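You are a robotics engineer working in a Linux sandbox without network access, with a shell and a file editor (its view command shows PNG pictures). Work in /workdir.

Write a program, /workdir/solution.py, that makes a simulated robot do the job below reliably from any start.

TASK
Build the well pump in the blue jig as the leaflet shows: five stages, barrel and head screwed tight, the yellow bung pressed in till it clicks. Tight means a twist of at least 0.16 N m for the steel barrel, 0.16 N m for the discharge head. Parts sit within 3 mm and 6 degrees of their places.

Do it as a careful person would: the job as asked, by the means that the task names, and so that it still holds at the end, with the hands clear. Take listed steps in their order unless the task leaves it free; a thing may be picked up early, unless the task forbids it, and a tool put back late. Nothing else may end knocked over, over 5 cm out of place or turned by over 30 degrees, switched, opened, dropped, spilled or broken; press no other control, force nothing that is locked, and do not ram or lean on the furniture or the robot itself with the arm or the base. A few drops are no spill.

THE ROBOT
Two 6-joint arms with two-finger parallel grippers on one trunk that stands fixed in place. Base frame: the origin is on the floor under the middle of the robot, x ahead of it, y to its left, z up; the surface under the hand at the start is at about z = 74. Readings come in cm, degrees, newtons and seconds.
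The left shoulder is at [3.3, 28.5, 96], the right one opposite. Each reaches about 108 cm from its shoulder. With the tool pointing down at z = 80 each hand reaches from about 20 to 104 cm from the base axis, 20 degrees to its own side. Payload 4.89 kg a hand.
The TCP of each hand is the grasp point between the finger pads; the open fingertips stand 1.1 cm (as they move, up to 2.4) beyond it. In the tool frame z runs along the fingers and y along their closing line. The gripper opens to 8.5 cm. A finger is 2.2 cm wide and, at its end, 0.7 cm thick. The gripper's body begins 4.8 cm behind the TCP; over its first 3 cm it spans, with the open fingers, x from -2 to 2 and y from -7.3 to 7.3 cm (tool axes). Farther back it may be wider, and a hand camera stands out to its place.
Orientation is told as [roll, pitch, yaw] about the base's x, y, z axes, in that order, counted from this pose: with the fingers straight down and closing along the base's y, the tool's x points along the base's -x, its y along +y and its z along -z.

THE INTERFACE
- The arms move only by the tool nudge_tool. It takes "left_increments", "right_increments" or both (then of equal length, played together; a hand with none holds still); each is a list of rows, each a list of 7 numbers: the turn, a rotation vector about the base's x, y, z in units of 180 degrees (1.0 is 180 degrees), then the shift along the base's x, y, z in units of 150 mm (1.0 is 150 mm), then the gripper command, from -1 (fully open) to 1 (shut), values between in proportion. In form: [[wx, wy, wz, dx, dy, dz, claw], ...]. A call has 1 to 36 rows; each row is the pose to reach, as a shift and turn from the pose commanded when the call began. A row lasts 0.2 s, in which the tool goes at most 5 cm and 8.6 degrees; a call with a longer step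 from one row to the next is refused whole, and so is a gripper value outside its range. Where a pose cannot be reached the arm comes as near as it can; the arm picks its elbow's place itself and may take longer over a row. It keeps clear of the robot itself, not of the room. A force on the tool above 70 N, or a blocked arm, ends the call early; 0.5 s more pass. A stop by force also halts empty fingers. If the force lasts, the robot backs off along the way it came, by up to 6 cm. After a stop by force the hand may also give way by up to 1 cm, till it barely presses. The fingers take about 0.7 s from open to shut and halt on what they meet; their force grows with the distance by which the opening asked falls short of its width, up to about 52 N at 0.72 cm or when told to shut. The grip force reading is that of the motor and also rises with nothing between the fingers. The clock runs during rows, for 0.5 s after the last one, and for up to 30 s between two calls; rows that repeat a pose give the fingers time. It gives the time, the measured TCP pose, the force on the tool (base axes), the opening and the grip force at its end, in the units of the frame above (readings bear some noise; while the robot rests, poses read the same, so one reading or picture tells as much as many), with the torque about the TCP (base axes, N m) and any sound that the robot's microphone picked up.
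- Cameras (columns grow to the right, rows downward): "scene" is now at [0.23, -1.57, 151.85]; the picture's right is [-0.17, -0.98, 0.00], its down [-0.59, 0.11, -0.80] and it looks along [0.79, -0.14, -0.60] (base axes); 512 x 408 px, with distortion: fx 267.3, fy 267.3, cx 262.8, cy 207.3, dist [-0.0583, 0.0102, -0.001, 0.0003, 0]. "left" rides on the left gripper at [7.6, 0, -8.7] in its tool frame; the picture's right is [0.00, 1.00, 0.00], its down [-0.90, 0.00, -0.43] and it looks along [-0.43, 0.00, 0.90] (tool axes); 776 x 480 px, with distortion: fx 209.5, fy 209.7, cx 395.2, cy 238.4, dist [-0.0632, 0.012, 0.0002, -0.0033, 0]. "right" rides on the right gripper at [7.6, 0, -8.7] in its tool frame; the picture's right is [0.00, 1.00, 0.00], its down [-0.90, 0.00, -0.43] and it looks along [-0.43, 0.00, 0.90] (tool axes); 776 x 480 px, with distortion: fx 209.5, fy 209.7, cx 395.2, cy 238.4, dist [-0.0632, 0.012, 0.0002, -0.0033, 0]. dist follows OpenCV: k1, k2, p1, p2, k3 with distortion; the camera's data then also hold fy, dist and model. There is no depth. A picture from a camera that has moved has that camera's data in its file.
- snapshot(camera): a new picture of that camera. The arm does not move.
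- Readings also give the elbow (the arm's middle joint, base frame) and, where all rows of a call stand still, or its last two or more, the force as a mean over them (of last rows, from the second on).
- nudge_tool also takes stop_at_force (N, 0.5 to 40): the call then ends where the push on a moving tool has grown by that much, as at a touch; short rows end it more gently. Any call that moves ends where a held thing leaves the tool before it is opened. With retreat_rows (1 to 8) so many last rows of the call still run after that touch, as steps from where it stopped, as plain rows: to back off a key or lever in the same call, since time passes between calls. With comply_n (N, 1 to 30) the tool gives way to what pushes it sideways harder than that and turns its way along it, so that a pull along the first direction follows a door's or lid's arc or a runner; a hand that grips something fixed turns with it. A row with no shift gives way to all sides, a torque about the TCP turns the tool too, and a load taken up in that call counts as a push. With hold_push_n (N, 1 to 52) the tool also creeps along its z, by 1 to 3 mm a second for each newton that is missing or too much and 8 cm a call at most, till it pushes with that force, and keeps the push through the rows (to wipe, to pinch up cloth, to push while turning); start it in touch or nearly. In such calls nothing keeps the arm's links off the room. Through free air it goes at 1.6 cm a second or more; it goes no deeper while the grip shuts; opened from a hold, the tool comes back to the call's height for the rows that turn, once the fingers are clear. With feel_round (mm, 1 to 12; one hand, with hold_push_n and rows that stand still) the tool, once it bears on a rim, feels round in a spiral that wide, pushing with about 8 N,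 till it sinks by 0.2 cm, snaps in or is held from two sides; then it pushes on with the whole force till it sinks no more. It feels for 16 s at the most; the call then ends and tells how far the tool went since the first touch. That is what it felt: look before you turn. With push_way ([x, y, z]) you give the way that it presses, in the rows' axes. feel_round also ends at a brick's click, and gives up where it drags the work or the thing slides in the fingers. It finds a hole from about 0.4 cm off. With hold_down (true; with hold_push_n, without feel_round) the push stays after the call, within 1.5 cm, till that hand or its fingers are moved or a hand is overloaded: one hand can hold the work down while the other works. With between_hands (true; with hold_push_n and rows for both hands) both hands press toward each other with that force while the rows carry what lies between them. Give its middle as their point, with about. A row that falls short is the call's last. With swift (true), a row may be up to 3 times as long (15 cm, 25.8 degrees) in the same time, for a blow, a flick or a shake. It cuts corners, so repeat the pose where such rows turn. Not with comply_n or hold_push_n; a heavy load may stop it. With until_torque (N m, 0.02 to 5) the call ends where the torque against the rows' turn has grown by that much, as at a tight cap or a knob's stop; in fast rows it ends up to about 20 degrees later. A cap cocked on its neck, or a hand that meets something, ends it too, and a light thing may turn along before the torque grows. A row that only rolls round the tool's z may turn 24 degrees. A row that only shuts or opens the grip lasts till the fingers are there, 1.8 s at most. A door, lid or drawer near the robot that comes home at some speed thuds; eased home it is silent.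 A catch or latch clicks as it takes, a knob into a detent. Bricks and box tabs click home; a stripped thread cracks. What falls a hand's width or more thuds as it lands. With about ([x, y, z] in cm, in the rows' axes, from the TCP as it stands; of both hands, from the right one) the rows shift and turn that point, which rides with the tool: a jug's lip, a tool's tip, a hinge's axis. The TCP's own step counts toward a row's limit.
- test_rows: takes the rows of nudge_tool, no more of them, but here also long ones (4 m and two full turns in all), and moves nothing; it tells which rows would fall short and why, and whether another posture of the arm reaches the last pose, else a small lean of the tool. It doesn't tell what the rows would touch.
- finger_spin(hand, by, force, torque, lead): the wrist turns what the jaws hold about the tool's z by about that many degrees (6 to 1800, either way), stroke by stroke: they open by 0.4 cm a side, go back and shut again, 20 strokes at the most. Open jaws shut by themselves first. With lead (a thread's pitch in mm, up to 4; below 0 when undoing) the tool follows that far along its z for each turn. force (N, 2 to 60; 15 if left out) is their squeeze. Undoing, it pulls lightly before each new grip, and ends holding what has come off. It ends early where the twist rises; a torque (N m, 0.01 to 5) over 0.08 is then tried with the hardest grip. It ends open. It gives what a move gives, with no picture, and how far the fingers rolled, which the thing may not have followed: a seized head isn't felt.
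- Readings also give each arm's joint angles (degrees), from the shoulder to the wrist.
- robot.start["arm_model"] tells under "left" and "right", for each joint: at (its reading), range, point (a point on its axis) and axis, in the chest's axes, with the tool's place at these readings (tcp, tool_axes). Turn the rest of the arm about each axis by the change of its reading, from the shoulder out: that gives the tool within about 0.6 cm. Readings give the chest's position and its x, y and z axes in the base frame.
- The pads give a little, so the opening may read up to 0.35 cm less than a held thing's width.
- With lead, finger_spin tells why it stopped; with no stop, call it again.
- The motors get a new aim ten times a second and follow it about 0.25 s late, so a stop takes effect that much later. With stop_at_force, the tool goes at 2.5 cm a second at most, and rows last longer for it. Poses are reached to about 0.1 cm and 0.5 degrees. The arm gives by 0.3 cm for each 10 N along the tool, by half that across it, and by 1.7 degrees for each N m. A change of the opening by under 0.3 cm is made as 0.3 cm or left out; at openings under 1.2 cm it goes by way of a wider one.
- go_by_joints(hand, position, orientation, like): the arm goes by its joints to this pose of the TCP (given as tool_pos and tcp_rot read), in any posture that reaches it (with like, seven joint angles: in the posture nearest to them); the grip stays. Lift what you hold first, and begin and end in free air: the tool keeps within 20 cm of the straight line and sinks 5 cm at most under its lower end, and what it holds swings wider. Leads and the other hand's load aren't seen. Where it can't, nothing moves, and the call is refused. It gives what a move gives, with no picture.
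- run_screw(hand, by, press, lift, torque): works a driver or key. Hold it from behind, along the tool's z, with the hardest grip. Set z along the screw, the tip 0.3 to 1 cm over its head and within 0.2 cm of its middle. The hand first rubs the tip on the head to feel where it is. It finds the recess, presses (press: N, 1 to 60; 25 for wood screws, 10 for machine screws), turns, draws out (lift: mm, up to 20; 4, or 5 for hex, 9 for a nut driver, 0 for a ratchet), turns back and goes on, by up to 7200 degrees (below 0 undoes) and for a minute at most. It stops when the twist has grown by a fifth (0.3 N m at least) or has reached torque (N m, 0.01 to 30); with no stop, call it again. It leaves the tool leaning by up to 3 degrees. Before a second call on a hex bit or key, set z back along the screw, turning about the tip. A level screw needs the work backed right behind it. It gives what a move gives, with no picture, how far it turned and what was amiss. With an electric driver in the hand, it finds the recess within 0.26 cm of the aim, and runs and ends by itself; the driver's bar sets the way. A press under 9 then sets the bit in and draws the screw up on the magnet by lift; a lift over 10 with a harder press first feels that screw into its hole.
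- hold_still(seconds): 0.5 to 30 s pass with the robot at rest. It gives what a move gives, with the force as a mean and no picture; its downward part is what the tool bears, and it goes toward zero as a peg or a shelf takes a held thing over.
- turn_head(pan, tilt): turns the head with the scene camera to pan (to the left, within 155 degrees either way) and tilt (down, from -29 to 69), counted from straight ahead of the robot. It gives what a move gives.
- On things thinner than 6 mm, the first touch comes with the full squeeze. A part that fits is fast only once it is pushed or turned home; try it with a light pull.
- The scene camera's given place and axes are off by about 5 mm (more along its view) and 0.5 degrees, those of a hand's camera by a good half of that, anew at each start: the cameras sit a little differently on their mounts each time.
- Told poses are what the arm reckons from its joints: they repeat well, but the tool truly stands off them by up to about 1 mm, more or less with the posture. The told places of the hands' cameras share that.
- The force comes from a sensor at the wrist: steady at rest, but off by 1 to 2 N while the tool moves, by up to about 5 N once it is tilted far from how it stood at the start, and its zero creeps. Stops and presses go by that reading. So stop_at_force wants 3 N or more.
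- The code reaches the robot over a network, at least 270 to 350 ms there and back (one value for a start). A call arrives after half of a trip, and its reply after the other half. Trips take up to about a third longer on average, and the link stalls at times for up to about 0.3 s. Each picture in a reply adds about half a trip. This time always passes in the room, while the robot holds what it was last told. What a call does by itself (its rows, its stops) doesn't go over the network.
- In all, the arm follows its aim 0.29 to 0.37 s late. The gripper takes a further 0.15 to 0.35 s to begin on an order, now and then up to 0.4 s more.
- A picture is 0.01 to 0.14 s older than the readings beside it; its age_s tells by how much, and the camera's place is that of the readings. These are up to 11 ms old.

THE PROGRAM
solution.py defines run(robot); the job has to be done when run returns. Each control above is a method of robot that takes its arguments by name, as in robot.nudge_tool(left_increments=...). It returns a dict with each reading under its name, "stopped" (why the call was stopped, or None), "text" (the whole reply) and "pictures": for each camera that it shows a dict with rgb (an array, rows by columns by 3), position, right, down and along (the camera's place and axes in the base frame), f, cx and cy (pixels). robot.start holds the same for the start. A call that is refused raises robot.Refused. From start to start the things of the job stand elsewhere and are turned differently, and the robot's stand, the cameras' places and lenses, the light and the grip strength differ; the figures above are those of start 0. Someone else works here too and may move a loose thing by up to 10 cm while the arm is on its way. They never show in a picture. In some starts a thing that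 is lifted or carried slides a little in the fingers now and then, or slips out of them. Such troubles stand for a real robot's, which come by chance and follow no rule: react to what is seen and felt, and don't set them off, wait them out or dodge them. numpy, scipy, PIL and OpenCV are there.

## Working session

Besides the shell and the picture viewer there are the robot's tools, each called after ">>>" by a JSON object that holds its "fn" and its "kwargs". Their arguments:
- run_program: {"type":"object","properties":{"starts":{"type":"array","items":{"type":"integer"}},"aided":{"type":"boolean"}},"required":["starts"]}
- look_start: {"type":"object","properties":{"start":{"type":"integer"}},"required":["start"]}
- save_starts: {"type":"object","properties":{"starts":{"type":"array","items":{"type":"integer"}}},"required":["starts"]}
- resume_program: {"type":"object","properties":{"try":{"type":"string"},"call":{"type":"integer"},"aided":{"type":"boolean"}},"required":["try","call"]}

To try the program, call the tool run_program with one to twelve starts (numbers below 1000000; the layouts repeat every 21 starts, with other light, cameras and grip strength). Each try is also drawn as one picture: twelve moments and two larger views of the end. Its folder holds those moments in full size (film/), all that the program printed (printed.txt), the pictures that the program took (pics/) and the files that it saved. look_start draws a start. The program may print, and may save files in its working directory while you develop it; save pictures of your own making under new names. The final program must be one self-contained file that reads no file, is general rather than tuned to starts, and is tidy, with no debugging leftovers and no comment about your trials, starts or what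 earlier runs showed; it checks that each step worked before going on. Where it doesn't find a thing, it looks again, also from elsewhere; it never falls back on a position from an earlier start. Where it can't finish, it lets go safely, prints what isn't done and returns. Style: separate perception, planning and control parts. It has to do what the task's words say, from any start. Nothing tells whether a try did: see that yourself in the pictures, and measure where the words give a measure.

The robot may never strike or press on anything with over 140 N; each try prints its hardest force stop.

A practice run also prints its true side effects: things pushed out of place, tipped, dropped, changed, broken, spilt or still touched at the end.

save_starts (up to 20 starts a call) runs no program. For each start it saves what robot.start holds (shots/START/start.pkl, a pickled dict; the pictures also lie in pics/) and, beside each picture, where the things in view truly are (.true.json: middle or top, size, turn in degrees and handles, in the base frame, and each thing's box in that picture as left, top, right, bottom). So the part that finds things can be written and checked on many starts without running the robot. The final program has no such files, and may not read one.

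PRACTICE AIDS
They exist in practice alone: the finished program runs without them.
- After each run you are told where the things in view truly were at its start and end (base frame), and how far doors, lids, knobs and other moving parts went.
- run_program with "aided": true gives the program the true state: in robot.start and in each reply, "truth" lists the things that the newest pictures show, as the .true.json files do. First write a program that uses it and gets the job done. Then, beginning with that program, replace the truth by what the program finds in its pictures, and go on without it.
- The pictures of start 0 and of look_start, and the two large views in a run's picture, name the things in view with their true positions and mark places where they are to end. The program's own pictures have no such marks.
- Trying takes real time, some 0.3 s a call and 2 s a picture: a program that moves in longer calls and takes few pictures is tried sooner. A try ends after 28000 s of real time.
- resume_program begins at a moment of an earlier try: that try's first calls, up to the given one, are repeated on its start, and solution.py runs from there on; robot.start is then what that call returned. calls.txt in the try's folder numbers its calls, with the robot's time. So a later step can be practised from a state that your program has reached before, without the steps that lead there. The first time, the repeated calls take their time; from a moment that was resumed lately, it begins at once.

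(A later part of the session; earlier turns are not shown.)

```bash
cd /workdir; cat src/e_plan.py
```

```text
ARM_RADIUS = 7.0
CARRYING_HEIGHT = 3.0
MOST_LEAN = 68.0
HANDOVER_GAP = 6.0
OTHER_HAND = {"left": "right", "right": "left"}


@dataclass
class Load:
    """A thing in the fingers, with its pose in tool axes, measured or only guessed, and its width between the pads.

    sag: how much lower it may hang than that pose says.
    """
    kind: Kind
    in_tool: Pose
    width: float
    measured: bool = True
    sag: float = 0.0

    @property
    def way(self):
        """The azimuth toward which the fingers point, in the thing's own axes."""
        return azimuth_of(self.in_tool.rot[2])

    @property
    def lean(self):
        """How far the fingers lean from upright when the thing stands on its foot."""
        return 180.0 - self.in_tool.tilt

    @property
    def opening(self):
        """The gap at which the fingers come to the thing and leave it."""
        return min(self.width + (2.5 if self.kind.is_long else 1.5), 8.5)

    def flipped(self):
        """The same hold, with the thing's other end counted as its foot."""
        return replace(self, in_tool=self.in_tool @ self.kind.flip)

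    def tool_for(self, pose):
        return pose @ self.in_tool.inverse()

    def solid(self):
        solid = Thing(self.kind, self.in_tool).solid()
        return np.vstack([solid, solid - self.in_tool.axis * self.sag]) if self.sag else solid


@lru_cache(maxsize=None)
def hand_faces(gap):
    return [ConvexHull(solid).equations for solid in gripper_solids(gap) + WRIST_SOLIDS]


def distance_to(faces, points):
    """About how near the points come to a convex solid."""
    return np.max(points @ faces[:, :3].T + faces[:, 3], 1).min(initial=10.0)


class Clearance:
    """Tells how near an arm, its hand and its load come to the obstacles."""

    def __init__(self, kin, obstacles, gap, load=None):
        self.kin, self.obstacles, self.load = kin, obstacles, load
        self.most_strain = 0.0
        self.faces = hand_faces(round(gap, 1)) + ([ConvexHull(load.solid()).equations] if load else [])
        self.corners = np.vstack(WRIST_SOLIDS + gripper_solids(gap)[::2] + ([load.solid()] if load else []))

    def at(self, pose):
        """The least distance; far below zero where the pose is out of reach."""
        joints = self.kin.solve(pose)
        if self.kin.strain(joints) > self.most_strain:
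            return -10.0
        near = pose.inverse().apply(self.obstacles[np.linalg.norm(self.obstacles - pose.pos, axis=1) < 22])
        room = [distance_to(faces, near) for faces in self.faces]
        links = np.vstack([self.kin.chain(joints)[1], pose.pos - 20 * pose.axis])
        for a, b in zip(links, links[1:]):
            along = np.clip((self.obstacles - a) @ (b - a) / ((b - a) @ (b - a)), 0, 1)
            room.append(np.linalg.norm(self.obstacles - a - along[:, None] * (b - a), axis=1).min() - ARM_RADIUS)
        return min(*room, links[:, 2].min() - ARM_RADIUS - BENCH, pose.apply(self.corners)[:, 2].min() - BENCH)

    def along(self, poses):
        least = 10.0
        for pose in poses:
            least = min(least, self.at(pose))
            if least < -5:
                break
        return least

    def carrying_height(self, pose, needed):
        """The least height of the tool, over the same place, at which it has about the needed room."""
        lowest = pose.shifted(UP * (BENCH + CARRYING_HEIGHT - pose.apply(self.load.solid())[:, 2].min()))
        costs = []
        for rise in np.arange(0.0, 30.0, 0.75):
            lack = max(needed - self.at(lowest.shifted(UP * rise)), 0.0)
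            costs.append((rise + 20.0 * lack, lowest.pos[2] + rise))
            if not lack:
                break
        return min(costs)[1]

    def low_route(self, start, goal, bow):
        """Poses, on a way bowed sideways so far, that keep the load close over the bench and over what stands on it."""
        poses = [start] + self.kin.swing(start, goal, 2.0)
        index, aside = np.arange(len(poses)), cross(UP, unit((goal.pos - start.pos) * LEVEL))
        poses = [pose.shifted(aside * bow * math.sin(math.pi * k / index[-1])) for k, pose in enumerate(poses)]
        needed = np.minimum(2.0, np.minimum(self.at(start) + 0.4 * index, self.at(goal) + 0.4 * index[::-1]) - 0.4)
        heights = np.array([start.pos[2], *map(self.carrying_height, poses[1:-1], needed[1:]), goal.pos[2]])
        ramped = np.max(heights - 1.5 * np.maximum(np.abs(index - index[:, None]) - 1, 0), 1)
        corners = [start, *(pose.shifted(UP * (z - pose.pos[2])) for pose, z in zip(poses, ramped)), goal]
        rows = [row for a, b in zip(corners, corners[1:]) for row in line(a, b, 2.6, 8.1)]
        return rows if self.along(rows) > min(needed.min(), 0.8) else None

    def lowest_route(self, start, goal):
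        """The low route that goes round what is tall rather than over it, or None if none is clear."""
        options = []
        for bow in (0.0, 5.0, -5.0, 10.0, -10.0):
            rows = self.low_route(start, goal, bow)
            if rows:
                options.append((np.mean([row.pos[2] for row in rows]) + 0.25 * abs(bow), rows))
                if options[-1][0] < max(start.pos[2], goal.pos[2]) + 1.5:
                    break
        return min(options, key=lambda option: option[0])[1] if options else None

    def route(self, start, goal):
        """Legs, each a list of poses, from start to goal: up, across and down, as low as is safe."""
        self.most_strain = 1.0 + max(self.kin.strain(self.kin.solve(pose)) for pose in (start, goal))
        low = self.load and np.linalg.norm((goal.pos - start.pos)[:2]) > 1.0 and self.lowest_route(start, goal)
        if low:
            return [low]
        needed = min(2.5, self.at(start) - 0.2, self.at(goal) - 0.2)
        options = []
        for height in (0.0, 83.0, 86.0, 90.0, 95.0, 100.0, 106.0, 112.0):
            up, down = self.kin.raised(start, height), self.kin.raised(goal, height)
            legs = [line(start, up), self.kin.swing(up, down), line(down, goal)]
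            room = min(self.along(legs[0] + legs[2]), self.along(legs[1]) - (1.0 if len(legs[1]) > 3 else 0.0))
            legs = [leg for leg, a, b in zip(legs, (start, None, down), (up, None, goal))
                    if a is None or np.linalg.norm(a.pos - b.pos) > 0.01]
            if room >= needed:
                return legs
            options.append((room, legs))
        room, legs = max(options, key=lambda option: option[0])
        if room < min(needed, 0.0) - 0.5:
            raise Trouble("no free way for the arm")
        return legs


def held_as(kind, lean, height, inset, camera_under):
    """The load when the thing is upright and the pads' lowest corners are at that height, inset behind its axis."""
    rot = leaning(0.0, lean)
    corner = rot @ np.array([-PAD_HALF_WIDTH, 0.0, tip_length(kind.grip_width)])
    tool = Pose(np.array([-inset, 0.0, height]) - corner, rot).spun(180.0 * camera_under)
    return Load(kind, tool.inverse(), kind.grip_width)


def column(pose, height, step=2.0):
    """Poses from that height above the pose down to it."""
    return [pose.shifted(UP * h) for h in np.linspace(height, 0, math.ceil(abs(height) / step) + 1)]


@dataclass
class Grasp:
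    """A way to take a thing; frame is the load's frame in the thing's axes, where the two differ."""
    hand: str
    thing: Thing
    load: Load
    cost: float
    frame: Pose = Pose(np.zeros(3))

    @property
    def tool(self):
        return self.load.tool_for(self.thing.pose @ self.frame)

    @property
    def lowest(self):
        """How low the fingertips come, open or shut."""
        gaps, tool = (self.load.kind.grip_width, self.load.opening), self.tool
        return min(tool.apply(pad)[:, 2].min() for gap in gaps for pad in pads(gap))

    def approach(self, scene):
        """From how far above the fingers come down on the thing."""
        return max(self.thing.top, scene.pump_top() * scene.is_in_pump(self.thing)) + 1.0 - self.lowest


def upright_grasps(hand, kin, thing, for_fitting):
    """The ways to hold an upright thing; for fitting, the camera has to look down on it."""
    kind, outward = thing.kind, kin.outward(thing.middle)
    _, height, inset = kind.grip
    styles = [(0.0, kind.lean, False), (1.4, kind.lean + 7.0, False), (3.0, kind.lean + 15.0, False)]
    if not for_fitting:
        styles += [(2.0, 20.0, False), (3.0, 8.0, False), (3.0, 15.0, True), (4.0, 35.0, True)]
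    for cost, lean, camera_under in styles:
        load = held_as(kind, lean, height, min(inset * max(35.0 / lean, 1.0), 1.0), camera_under)
        for azimuth in np.arange(0.0, 360.0, kind.flats or 8.0) + (thing.pose.yaw if kind.flats else outward):
            swing = wrap(kin.inward * (azimuth - outward))
            if camera_under or abs(swing) > 14:
                turned = replace(load, in_tool=load.in_tool.spun(thing.pose.yaw - azimuth))
                yield Grasp(hand, thing, turned, cost + 0.015 * abs(swing - 38))


def wall_holds(kind, height, lean, camera_under):
    """The holds on a thing's wall that keep it off the palm, the deepest first."""
    palm, _, _, _, _, *wrist = hand_faces(kind.grip_width)
    for depth in (1.55, 1.0, 0.55, 0.35):
        load = held_as(kind, lean, height, 2 * PAD_HALF_WIDTH * math.cos(math.radians(lean)) - depth, camera_under)
        if min(distance_to(faces, Thing(kind, load.in_tool).surface()) for faces in (palm, *wrist)) > 0.5:
            yield load


def wall_grasps(hand, kin, thing):
    """The ways to hold a thing by its wall however it lies: from either end, with the pads about level."""
    kind, floor = thing.kind, thing.pose.apply(thing.kind.rims)[..., 2].min()
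    styles = ((0.0, 60.0, False), (0.5, 66.0, False), (0.5, 53.0, False), (1.5, 50.0, True), (1.0, 35.0, False),
              (1.5, 35.0, True), (2.0, 15.0, False))
    ends, offsets = (Pose(np.zeros(3)), kind.flip), (0.0, 3.0, -3.0) if kind.is_long else (0.0,)
    for end, offset, (cost, lean, camera_under) in itertools.product(ends, offsets, styles):
        head_first = end is kind.flip and not thing.either_way
        height = kind.height / 2 - 1.2 + offset if kind.is_long else 0.3 if head_first else kind.grip[1]
        loads = [replace(load.flipped() if head_first else load, width=2 * kind.radius)
                 for load in wall_holds(kind, height, lean, camera_under)]
        for spin in np.arange(-180.0, 180.0, 12.0) + azimuth_of(-(thing.pose @ end).rot[2]):
            frame = end.spun(spin) @ kind.flip if head_first else end.spun(spin)
            roll = abs(math.degrees(math.asin((thing.pose @ frame).rot[2, 1])))
            for load in loads if roll < 25 else ():
                grasp = Grasp(hand, thing, load, cost + 0.08 * roll + abs(offset), frame)
                slant = 180 - grasp.tool.tilt
                if slant < MOST_LEAN and kin.is_handy(grasp.tool) and grasp.lowest > floor + 0.1:
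                    grasp.cost += 0.06 * max(slant - 40, 0)
                    yield grasp
                    break


def possible_grasps(kins, scene, things, for_fitting):
    """The grasps on any of these things that are in reach and clear of all else, best first."""
    grasps = []
    for thing in things:
        obstacles = scene.obstacles(without=thing, with_pump=not scene.is_in_pump(thing))
        for hand, kin in kins.items():
            for grasp in upright_grasps(hand, kin, thing, for_fitting) if thing.standing else wall_grasps(hand, kin, thing):
                clearance = Clearance(kin, obstacles, grasp.load.opening)
                room = clearance.along(column(grasp.tool, grasp.approach(scene), 3.0)[::-1])
                if room > 0.0:
                    grasp.cost += 0.04 * np.linalg.norm(thing.middle - kin.base) - 4 * min(room, 1.2)
                    grasp.cost += 2.0 * sum(len(line(grasp.tool, tool, 2.5, 20.0)) == 1 for tool in scene.missed)
                    grasps.append(grasp)
    return sorted(grasps, key=lambda grasp: grasp.cost)


def fitting_yaws(kin, scene, load, step, key):
    """(cost, yaw) of the ways in which the hand can bring its load down into the pump, best first."""
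    foot = scene.jig.pose.pos * LEVEL + UP * (POCKET_FLOOR + step.seat)
    clearance = Clearance(kin, scene.obstacles(with_pump=False), load.opening)
    outward, options = kin.outward(foot), []
    yaws = np.arange(0.0, 360.0, step.key or 8.0) + (key if step.key else outward - load.way)
    for yaw in yaws:
        swing = wrap(kin.inward * (yaw + load.way - outward))
        if 14 < swing < 110:
            room = clearance.along(column(load.tool_for(upright(foot, yaw)), scene.pump_top() + 1.5 - foot[2], 6.0))
            if room > 0.2:
                options.append((0.03 * abs(swing - 38) - 3 * min(room, 1.2), float(yaw)))
    return sorted(options)


def grasp_for_fitting(kins, scene, things, step, key):
    """The best grasp after which the thing can go straight into the pump, or None."""
    options = []
    for grasp in possible_grasps(kins, scene, things, True):
        yaws = fitting_yaws(kins[grasp.hand], scene, grasp.load, step, key)
        if yaws:
            options.append((grasp.cost + yaws[0][0], grasp))
        if len(options) >= (8 if step.key else 3):
            break
    return min(options, key=lambda option: option[0])[1] if options else None


def place_to_put(kin, scene, load, near, tip):
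    """A pose on a free spot at which the hand can put its load down, tipped by that angle from standing; or None."""
    if abs(load.lean - tip) > MOST_LEAN:
        return None
    obstacles = scene.obstacles()
    clearance, others = Clearance(kin, obstacles, load.opening), cKDTree(obstacles)
    for spot in scene.free_spots(near)[:90:3]:
        for swing in sorted(np.arange(-170.0, 180.0, 15.0), key=lambda s: abs(s - 40)):
            azimuth = kin.outward(spot) + kin.inward * swing + 180.0 * (load.lean < tip)
            pose = load.kind.resting(turn(heading(azimuth + 90), tip) @ turn(UP, azimuth - load.way), spot)
            tool, surface = load.tool_for(pose), Thing(load.kind, pose).surface()
            if (kin.is_handy(tool) and min(others.query(surface)[0].min(), scene.room(surface).min()) > 2.0
                    and clearance.along(column(tool, 8.0, 4.0)[::-1]) > 0.8):
                return pose
    return None


def meeting_poses(left, right):
    """Poses of a part in which two tools, given in its axes, face each other over the front of the bench; low ones first."""
    def frame(across, common):
        return np.column_stack([across, common, cross(across, common)])

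    own = frame(unit(right.axis - left.axis), unit(right.axis + left.axis))
    for height, ahead, yaw in itertools.product((11.0, 15.0, 20.0), (35.0, 15.0, 55.0, -5.0), (0.0, 20.0, -20.0)):
        rot = turn(UP, yaw) @ frame(heading(90.0), turn([0, 1, 0], -ahead) @ -UP) @ own.T
        yield Pose(np.array([69.0, 0.0, BENCH + height]), rot)


def handover(giver, taker, scene, load):
    """The pose in which an arm offers its load to the other, and the other's hold on it, from its top; or None."""
    kind, obstacles, options = load.kind, scene.obstacles(), []
    offering = Clearance(giver, obstacles, load.opening)
    hand = load.in_tool.inverse().apply(np.vstack([hand_points(load.width), hand_points(load.opening)]))
    for spin in (90.0, -90.0):
        hold = held_as(kind, 35.0, kind.grip[1] + 0.1, kind.grip[2] - 0.2, False)
        hold = replace(hold, in_tool=hold.in_tool.spun(spin - load.way), measured=False)
        tools = [held.in_tool.inverse() for held in (load, hold)]
        for part in meeting_poses(*tools[::-int(giver.inward)]):
            taking = Clearance(taker, np.vstack([obstacles, part.apply(hand)]), hold.opening)
            if (offering.along((part @ tools[0]).shifted(-part.axis * back) for back in (0.0, HANDOVER_GAP)) > 1.0
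                    and taking.along((part @ tools[1]).shifted(part.axis * back) for back in (0.0, 2.0, HANDOVER_GAP)) > 0.4):
                options.append((part, hold))
                break
    return min(options, key=lambda option: option[0].pos[2], default=None)


def grasp_for_righting(kins, hands, scene, things):
    """The best grasp after which the thing can be stood in the open, else handed over, else laid down; or None."""
    def stands(grasp):
        return place_to_put(kins[grasp.hand], scene, grasp.load, grasp.thing.middle, 0.0)

    def passes(grasp):
        return handover(kins[grasp.hand], kins[OTHER_HAND[grasp.hand]], scene, grasp.load)

    grasps = possible_grasps({hand: kins[hand] for hand in hands}, scene, things, False)
    by_top = [grasp for grasp in grasps if grasp.load.lean < MOST_LEAN]
    by_foot = [grasp for grasp in grasps if grasp.load.lean > 90.0 and not grasp.load.kind.is_long]
    return next(itertools.chain(filter(stands, by_top[:12]), filter(passes, by_foot[:6]), grasps), None)


def viewpoint(clearance, place, swing, back):
    """A clear pose with the fingertips about that far back from a place, swung inward from the line to the shoulder."""
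    kin, options = clearance.kin, []
    for higher, farther, turned in itertools.product((0, 4, 8, 14), (0, 4), (0, 15, -15, 30, -30)):
        azimuth = kin.outward(place) + kin.inward * max(swing + turned, 16)
        pose = kin.raised(Pose(place + UP * higher - heading(azimuth) * (back + farther), leaning(azimuth, 35.0)), 0.0)
        options.append((clearance.at(pose), pose))
        if options[-1][0] > 2.0:
            break
    return max(options, key=lambda option: option[0])[1]


def viewing_poses(kin, scene, grasp):
    """Poses from which to look at a thing before taking it; the housing's foot shows only from the sides."""
    thing, clearance = grasp.thing, Clearance(kin, scene.obstacles(), grasp.load.opening)
    top = thing.middle * LEVEL + UP * thing.top
    wished = np.clip(wrap(kin.inward * (azimuth_of(grasp.tool.axis) - kin.outward(top))), 18, 80)
    if thing.kind is HOUSING:
        return [viewpoint(clearance, top + UP * 5.0, swing, 8.0) for swing in (wished + (45 if wished < 40 else -30), wished)]
    return [viewpoint(clearance, top + UP * (4.5 if top[2] > BENCH + 10 else 9.0), wished, 3.0)]


def staging_pose(kin, scene, load, pose):
    """The lowest clear pose under this one, from which the hand can rise straight to it."""
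    clearance = Clearance(kin, scene.obstacles(), load.width, load)
    for lower in column(pose, -25.0, 1.0)[::-1]:
        if clearance.at(lower) < 2.3:
            break
        pose = lower
    return pose


def turning_range(kin, scene, tool, axis, gap):
    """The least and the greatest angle by which the tool can go round an upright axis."""
    clearance = Clearance(kin, scene.obstacles(with_pump=False), gap)

    def farthest(way, most):
        angles = np.arange(2.0, most, 2.0) * way
        clear = itertools.takewhile(lambda a: clearance.at(tool.turned(turn(UP, a), axis)) > 0.5, angles)
        return max(clear, key=abs, default=0.0)

    first = farthest(-kin.inward, 94.0)
    return sorted((first, farthest(kin.inward, 94.0 - abs(first))))
```

```bash
cd /workdir; cat src/f_arm.py src/g_cell.py
```

```text
# ======================================================================================
# Control
# ======================================================================================


class Arm:
    """One arm with its hand and camera. Rows count from the commanded pose, of which it keeps book as `aim`."""
    MAX_ROWS = 36
    FULL_GAP = 8.5

    def __init__(self, robot, hand):
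        self.robot, self.hand = robot, hand
        self.reply = robot.start
        self.kin = Kinematics(robot.start, hand)
        self.aim = self.measured
        self.claw = -1.0
        self.mount = np.zeros(6)
        self.load = None
        self.clicks = 0

    @property
    def measured(self):
        rot = Rotation.from_euler("xyz", self.reply[self.hand + "_tcp_rot"], degrees=True).as_matrix()
        return Pose(np.array(self.reply[self.hand + "_tool_pos"], float), rot @ TOOL_DOWN)

    @property
    def part(self):
        """The pose of what the hand holds."""
        return self.measured @ self.load.in_tool

    @property
    def gap(self):
        return self.reply[self.hand + "_finger_gap"]

    @property
    def force(self):
        return np.array(self.reply[self.hand + "_wrist_force"], float)

    @property
    def torque(self):
        return np.array(self.reply[self.hand + "_torque"], float)

    def twist(self, axis):
        """The torque on the tool, in N m, about the upright line through a point."""
        return self.torque[2] + cross((self.measured.pos - axis) / 100, self.force)[2]

    def _take(self, reply):
        self.reply = reply
        self.clicks += any(row.startswith("heard") and ("snap" in row or "click" in row) for row in reply["text"].split("\n"))
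        if self.load and ("left the tool" in (reply.get("stopped") or "") or self.gap < self.load.width - 0.6):
            self.aim = self.measured
            raise Dropped(self)

    def play(self, poses, then_shut=False, **options):
        """Runs the poses as rows. Returns why the motion stopped, or None."""
        for first in range(0, len(poses), self.MAX_ROWS):
            batch = poses[first:first + self.MAX_ROWS]
            rows = [[*map(float, turn_vector(p.rot @ self.aim.rot.T) / 180),
                     *map(float, (p.pos - self.aim.pos) / 15), self.claw] for p in batch]
            if then_shut and first + self.MAX_ROWS >= len(poses):
                self.claw = rows[-1][-1] = 1.0
            self._take(self.robot.nudge_tool(**{self.hand + "_increments": rows}, **options))
            stopped = self.reply["stopped"]
            self.aim = self.measured if stopped or "hold_push_n" in options else batch[-1]
            if stopped:
                return stopped
        return None

    def move(self, goal, step=2.0, swing=6.0):
        """A straight move through free air."""
        self.follow(line(self.aim, goal, step, swing))

    def follow(self, poses):
        stopped = self.play(poses)
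        if stopped:
            raise Trouble(f"the {self.hand} arm was {stopped}")

    def feel(self, goal, step=0.15, force=4.0):
        """A slow straight move that ends at a touch. Returns whether it touched."""
        return bool(self.play(line(self.aim, goal, step, 2.0), stop_at_force=force))

    def rest(self, seconds=0.5):
        self._take(self.robot.hold_still(seconds=seconds))
        self.aim = self.measured

    def open_on_the_way(self, gap):
        self.claw = float(np.clip(1 - 2 * gap / self.FULL_GAP, -1, 1))

    def set_gap(self, gap):
        self.open_on_the_way(gap)
        self.play([self.aim])

    def change_grip(self, gap, poses):
        """Opens the fingers, goes through the poses and shuts them again."""
        self.open_on_the_way(gap)
        self.play([self.aim, *poses, poses[-1], poses[-1]], then_shut=True)

    def look(self):
        self.rest()
        picture = self.robot.snapshot(camera=self.hand)["pictures"][self.hand]
        return View(picture, self.measured, self.gap, self.mount)
class Workcell:
    """Both arms at the bench: looking round, going about and taking things up."""
    MOST_REGRIPS = 3
    PARK = (52.0, 50.0, 104.0)
    SURVEY = (((72, 44, 97), 180, 0), ((72, 16, 97), 180, 0), ((84, 16, 97), 180, -18), ((86, 44, 97), 180, -18),
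              ((78, 44, 99), 100, 10), ((94, 46, 97), 20, 38), ((93, 14, 97), 35, 38))
    JIG_VIEWS = (((-4, 0, 98), 35, 30), ((-1, 0, 88), 55, 45), ((-1, 0, 84), 35, 35), ((-1, 0, 84), 85, 35),
                 ((-4, 3, 97), 85, 30), ((-9, 8, 92), 120, 15), ((-9, 4, 88), 180, -15))

    def __init__(self, robot):
        self.arms = {hand: Arm(robot, hand) for hand in ("left", "right")}
        self.kins = {hand: arm.kin for hand, arm in self.arms.items()}
        self.jig_seen = {}
        self.scene = None
        self.regrips = 0

    @staticmethod
    def mirrored(arm, place, inward, lean, origin=np.zeros(3)):
        """A pose that is given for the left arm, on this arm's side."""
        return Pose(origin + np.array(place, float) * [1, -arm.kin.inward, 1], leaning(arm.kin.inward * inward, lean))

    def look_round(self):
        """Finds the jig, calibrates both cameras on it and takes stock of the bench."""
        views = {hand: [] for hand in self.arms}
        for arm in self.arms.values():
            self.swing(arm, self.mirrored(arm, self.PARK, 180, 0))
        for hand, arm in self.arms.items():
            for spot in self.SURVEY:
                self.swing(arm, arm.kin.raised(self.mirrored(arm, *spot), 0.0))
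                if spot[2] != 10:
                    views[hand].append(arm.look())
            jig = self.find_jig(sum(views.values(), []))
            close = []
            for spot in self.JIG_VIEWS:
                self.swing(arm, arm.kin.raised(self.mirrored(arm, *spot, jig.pos * [1, 1, 0]), 0.0))
                close.append(arm.look())
            arm.mount, self.jig_seen[hand] = calibrate(close, jig)
            for view in views[hand]:
                view.set_mount(arm.mount)
            self.swing(arm, arm.kin.raised(arm.aim, 100.0))
            self.swing(arm, self.mirrored(arm, self.PARK, 180, 0))
        self.scene = Scene(sum(views.values(), []), self.jig_seen["left"])

    @staticmethod
    def find_jig(views):
        found = BenchMap(views, Scene.LOW, Scene.HIGH).candidates(JIG)
        if not found:
            raise Trouble("the jig was not found")
        return found[0].pose

    @staticmethod
    def swing(arm, goal):
        arm.follow(arm.kin.swing(arm.aim, goal))

    def travel(self, arm, goal):
        """Goes to the goal by a way that is clear of all that is known, with the other arm parked."""
        self.park(self.arms[OTHER_HAND[arm.hand]])
        self.go(arm, goal)

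    def go(self, arm, goal, *more_obstacles):
        obstacles = np.vstack([self.scene.obstacles(), *more_obstacles])
        for leg in Clearance(arm.kin, obstacles, arm.gap, arm.load).route(arm.aim, goal):
            arm.follow(leg)

    def park(self, arm):
        goal = self.mirrored(arm, (55.0, 48.0, 98.0), 50, 35)
        if np.linalg.norm(arm.aim.pos - goal.pos) > 8.0:
            self.go(arm, goal)

    def look_from(self, arm, place, swings, back):
        """Takes views from several sides, with the fingertips at the place's height and that far back from it."""
        clearance, views = Clearance(arm.kin, self.scene.obstacles(), arm.gap), []
        for swing in swings:
            pose = viewpoint(clearance, place, swing, back)
            if clearance.at(pose) > 1.0:
                self.travel(arm, pose)
                views.append(arm.look())
        return views or [arm.look()]

    def overlook(self, arm, place):
        """Rises clear of all that may lie there, and takes views of a place from above."""
        top = max(self.scene.pump_top() + 4.0, BENCH + 17.0, place[2] + 2.0)
        self.travel(arm, arm.kin.raised(arm.aim, top))
        return self.look_from(arm, place * LEVEL + UP * top, (20.0, 55.0, 90.0), 7.0)

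    def locate(self, arm, kind, place, views=None):
        """Looks round a place for a missing thing from above, and then again from close by. Returns whether it is there."""
        thing = self.scene.search(kind, views or self.overlook(arm, place), place)
        if thing is None:
            return False
        arm = min(self.arms.values(), key=lambda a: np.linalg.norm(thing.middle - a.kin.base) - 25.0 * (a is arm))
        views = self.look_from(arm, thing.middle * LEVEL + UP * (thing.top + 4.5), (105.0, 60.0, 16.0), 10.0)
        self.scene.things.remove(thing)
        return self.scene.search(kind, views, thing.middle, 9.0) is not None

    def search_bench(self, kind):
        """Looks over the whole bench for a missing thing, and then closely at whatever may be it."""
        views, scene = [], self.scene
        for arm in self.arms.values():
            arm.open_on_the_way(arm.FULL_GAP)
            for spot in self.SURVEY:
                self.travel(arm, arm.kin.raised(self.mirrored(arm, *spot), scene.pump_top() + 7))
                views.append(arm.look())
        bench = BenchMap(views, Scene.LOW, Scene.HIGH)
        scene.take_stock(bench)
        for place in () if scene.choice_of(kind) else Silhouettes(kind, bench, scene).places():
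            if self.locate(self.arms["left" if place[1] > 0 else "right"], kind, place):
                break
        if not scene.choice_of(kind):
            raise Trouble(f"the {kind.name} was not found")

    def sight(self, arm, thing):
        """Looks at a thing on the bench. Returns the view, or None if the thing is no longer there."""
        view = arm.look()
        self.scene.update(view, thing)
        return view if thing in self.scene.things else None

    def inspect(self, arm, grasp):
        """Measures the thing and its turn from close by. Returns whether it is still there."""
        thing, views = grasp.thing, []
        if thing.tumbled or (self.scene.is_in_pump(thing) and not thing.kind.flats):
            return True
        for pose in viewing_poses(arm.kin, self.scene, grasp):
            self.travel(arm, pose)
            views.append(self.sight(arm, thing))
            if views[-1] is None:
                return False
        thing.pose = keyed(thing.kind, views, thing.pose)
        return True

    def take(self, kind, choose):
        """Takes up a thing of this kind by the grasp that choose(hands, things) gives. Returns the arm."""
        for _ in range(6):
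            if not self.scene.choice_of(kind):
                self.search_bench(kind)
            grasp = choose(list(self.arms), self.scene.choice_of(kind))
            if grasp is None:
                return None
            arm, thing = self.arms[grasp.hand], grasp.thing
            arm.open_on_the_way(grasp.load.opening)
            if self.inspect(arm, grasp):
                grasp = choose([arm.hand], [thing])
                if grasp and self.grip(arm, grasp):
                    return arm
            if thing.tumbled:
                self.scene.things.remove(thing)
                self.locate(arm, kind, thing.middle)
        raise Trouble(f"the {kind.name} could not be taken up")

    def grip(self, arm, grasp):
        """Comes down on a thing, shuts the fingers and lifts it, unless it is in the pump. Returns whether it is held."""
        scene, thing, kind = self.scene, grasp.thing, grasp.thing.kind
        self.travel(arm, grasp.tool.shifted(UP * grasp.approach(scene)))
        if self.sight(arm, thing) is None:
            return False
        above = grasp.tool.shifted(UP * grasp.approach(scene))
        arm.move(above)
        arm.feel(grasp.tool, 0.4, 6.0)
        if arm.aim.pos[2] > grasp.tool.pos[2] + (0.7 if thing.tumbled else 0.35) or not self.shut(arm, grasp):
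            scene.missed.append(grasp.tool)
            arm.set_gap(grasp.load.opening)
            arm.move(above)
            return False
        arm.rest()
        in_tool = arm.measured.inverse() @ thing.pose if thing.standing else grasp.load.in_tool
        scene.things.remove(thing)
        self.count_as_held(arm, Load(kind, in_tool, arm.gap if thing.tumbled else kind.grip_width, not thing.tumbled))
        if not scene.is_in_pump(thing):
            on_pump = thing.tumbled and scene.off_axis(thing.middle) < kind.radius + 3.0
            rise = max(4.0 if kind is SHAFT else 2.5, on_pump * scene.pump_top() + 1.0 - thing.solid()[:, 2].min())
            arm.move(arm.aim.shifted(UP * rise), 0.7)
            if thing.standing:
                self.check_hold(arm, with_key=kind is not HOUSING)
        return True

    def shut(self, arm, grasp):
        """Shuts the fingers. Returns whether the opening shows that they hold the thing as planned."""
        thing, kind = grasp.thing, grasp.thing.kind
        if kind is SHAFT and thing.standing:
            return self.shut_on_flats(arm, grasp)
        arm.set_gap(0.0)
        if thing.tumbled:
            return arm.gap > 0.6 * kind.grip_width
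        return -0.5 < arm.gap - kind.grip_width < 0.25

    @staticmethod
    def shut_on_flats(arm, grasp):
        """Shuts the fingers on the shaft from one side after another, till the opening shows them on its flats."""
        straight, shaft = arm.aim, grasp.thing
        for twist in (0.0, 20.0, -20.0, 10.0):
            if twist:
                arm.set_gap(grasp.load.opening)
                arm.move(straight.turned(turn(UP, twist), shaft.pose.pos))
            arm.set_gap(0.0)
            if -0.2 < arm.gap - SHAFT.grip_width < 0.03:
                shaft.pose = upright(shaft.pose.pos, azimuth_of(arm.aim.axis))
                return True
        return False

    def check_hold(self, arm, with_key=False):
        """Looks at how the load sits in the fingers. Returns the view, in which the load hides what is behind it."""
        view, load, kind = arm.look(), arm.load, arm.load.kind
        pose = measure_held(kind, view, arm.part)
        if pose is not None:
            load.in_tool = view.tool.inverse() @ (keyed(kind, [view], pose) if with_key else pose)
        elif self.regrips < self.MOST_REGRIPS:
            self.regrips += 1
            load.measured, load.sag = False, kind.height - kind.grip[1]
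            arm.move(arm.aim.shifted(UP * load.sag), 0.7)
            raise Slid(f"the {kind.name} has slid in the fingers")
        return view.past([Thing(kind, arm.part).solid()])

    def count_as_held(self, arm, load):
        arm.load = load
        self.scene.held.append(load.kind)

    def count_as_released(self, arm):
        """Returns the load that the hand had."""
        load, arm.load = arm.load, None
        self.scene.held.remove(load.kind)
        return load

    def let_go(self, arm):
        arm.set_gap(self.count_as_released(arm).opening)

    def put_down(self, arm):
        """Puts the load on a free spot of the bench: on its foot if the hold allows it, else on its side or its head."""
        load, kind, scene = arm.load, arm.load.kind, self.scene
        poses = (place_to_put(arm.kin, scene, load, arm.part.pos, tip) for tip in (0.0, 90.0, 180.0))
        pose = next(filter(None, poses), None)
        if pose is None:
            raise Trouble(f"no room to put the {kind.name} down")
        goal = load.tool_for(pose)
        self.travel(arm, goal.shifted(UP * (3.0 + load.sag)))
        arm.move(goal.shifted(UP * (1.2 + load.sag)))
        arm.feel(goal.shifted(-UP * 1.5), 0.15, 5.0)
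        thing = Thing(kind, pose.shifted((arm.part.pos - pose.pos) * LEVEL))
        self.let_go(arm)
        arm.move(arm.aim.shifted(-arm.aim.axis * 6.0), 1.0)
        if load.measured and (thing.standing or kind is BARREL):
            scene.things.append(thing)
        else:
            self.locate(arm, kind, thing.middle)

    def hand_over(self, giver):
        """Lets the other hand take the load by its top, if it can. Returns the arm that holds it then."""
        taker = self.arms[OTHER_HAND[giver.hand]]
        plan = handover(giver.kin, taker.kin, self.scene, giver.load)
        if plan is None:
            return giver
        part, hold = plan
        self.travel(giver, giver.load.tool_for(part))
        giver.rest()
        tool, away = hold.tool_for(giver.part), giver.part.axis * HANDOVER_GAP
        taker.open_on_the_way(hold.opening)
        self.go(taker, tool.shifted(away), giver.aim.apply(hand_points(giver.gap)))
        taker.feel(tool, 0.3, 6.0)
        taker.set_gap(0.0)
        if abs(taker.gap - hold.width) > 0.5:
            taker.set_gap(hold.opening)
            taker.move(tool.shifted(away), 1.0)
            return giver
        self.let_go(giver)
        self.count_as_held(taker, hold)
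        giver.move(giver.aim.shifted(-away), 1.0)
        return taker

    def bring_out(self, kind):
        """Takes a thing that does not stand, or stands where it is awkward, and puts it down in the open."""
        arm = self.take(kind, lambda hands, things: grasp_for_righting(self.kins, hands, self.scene, things))
        if arm is None:
            raise Trouble(f"no way to take the {kind.name}")
        self.put_down(self.hand_over(arm) if arm.load.lean > 90.0 and not kind.is_long else arm)

    def fetch(self, step, key):
        """Takes up the step's part such that it can go into the pump, after putting down what is held. Returns the arm."""
        def choose(hands, things):
            kins = {hand: self.kins[hand] for hand in hands}
            return grasp_for_fitting(kins, self.scene, [thing for thing in things if thing.standing], step, key)

        for arm in self.arms.values():
            if arm.load:
                self.put_down(arm)
        for _ in range(6):
            arm = self.take(step.kind, choose)
            if arm:
                return arm
            self.bring_out(step.kind)
        raise Trouble(f"no way to take the {step.kind.name}")
```

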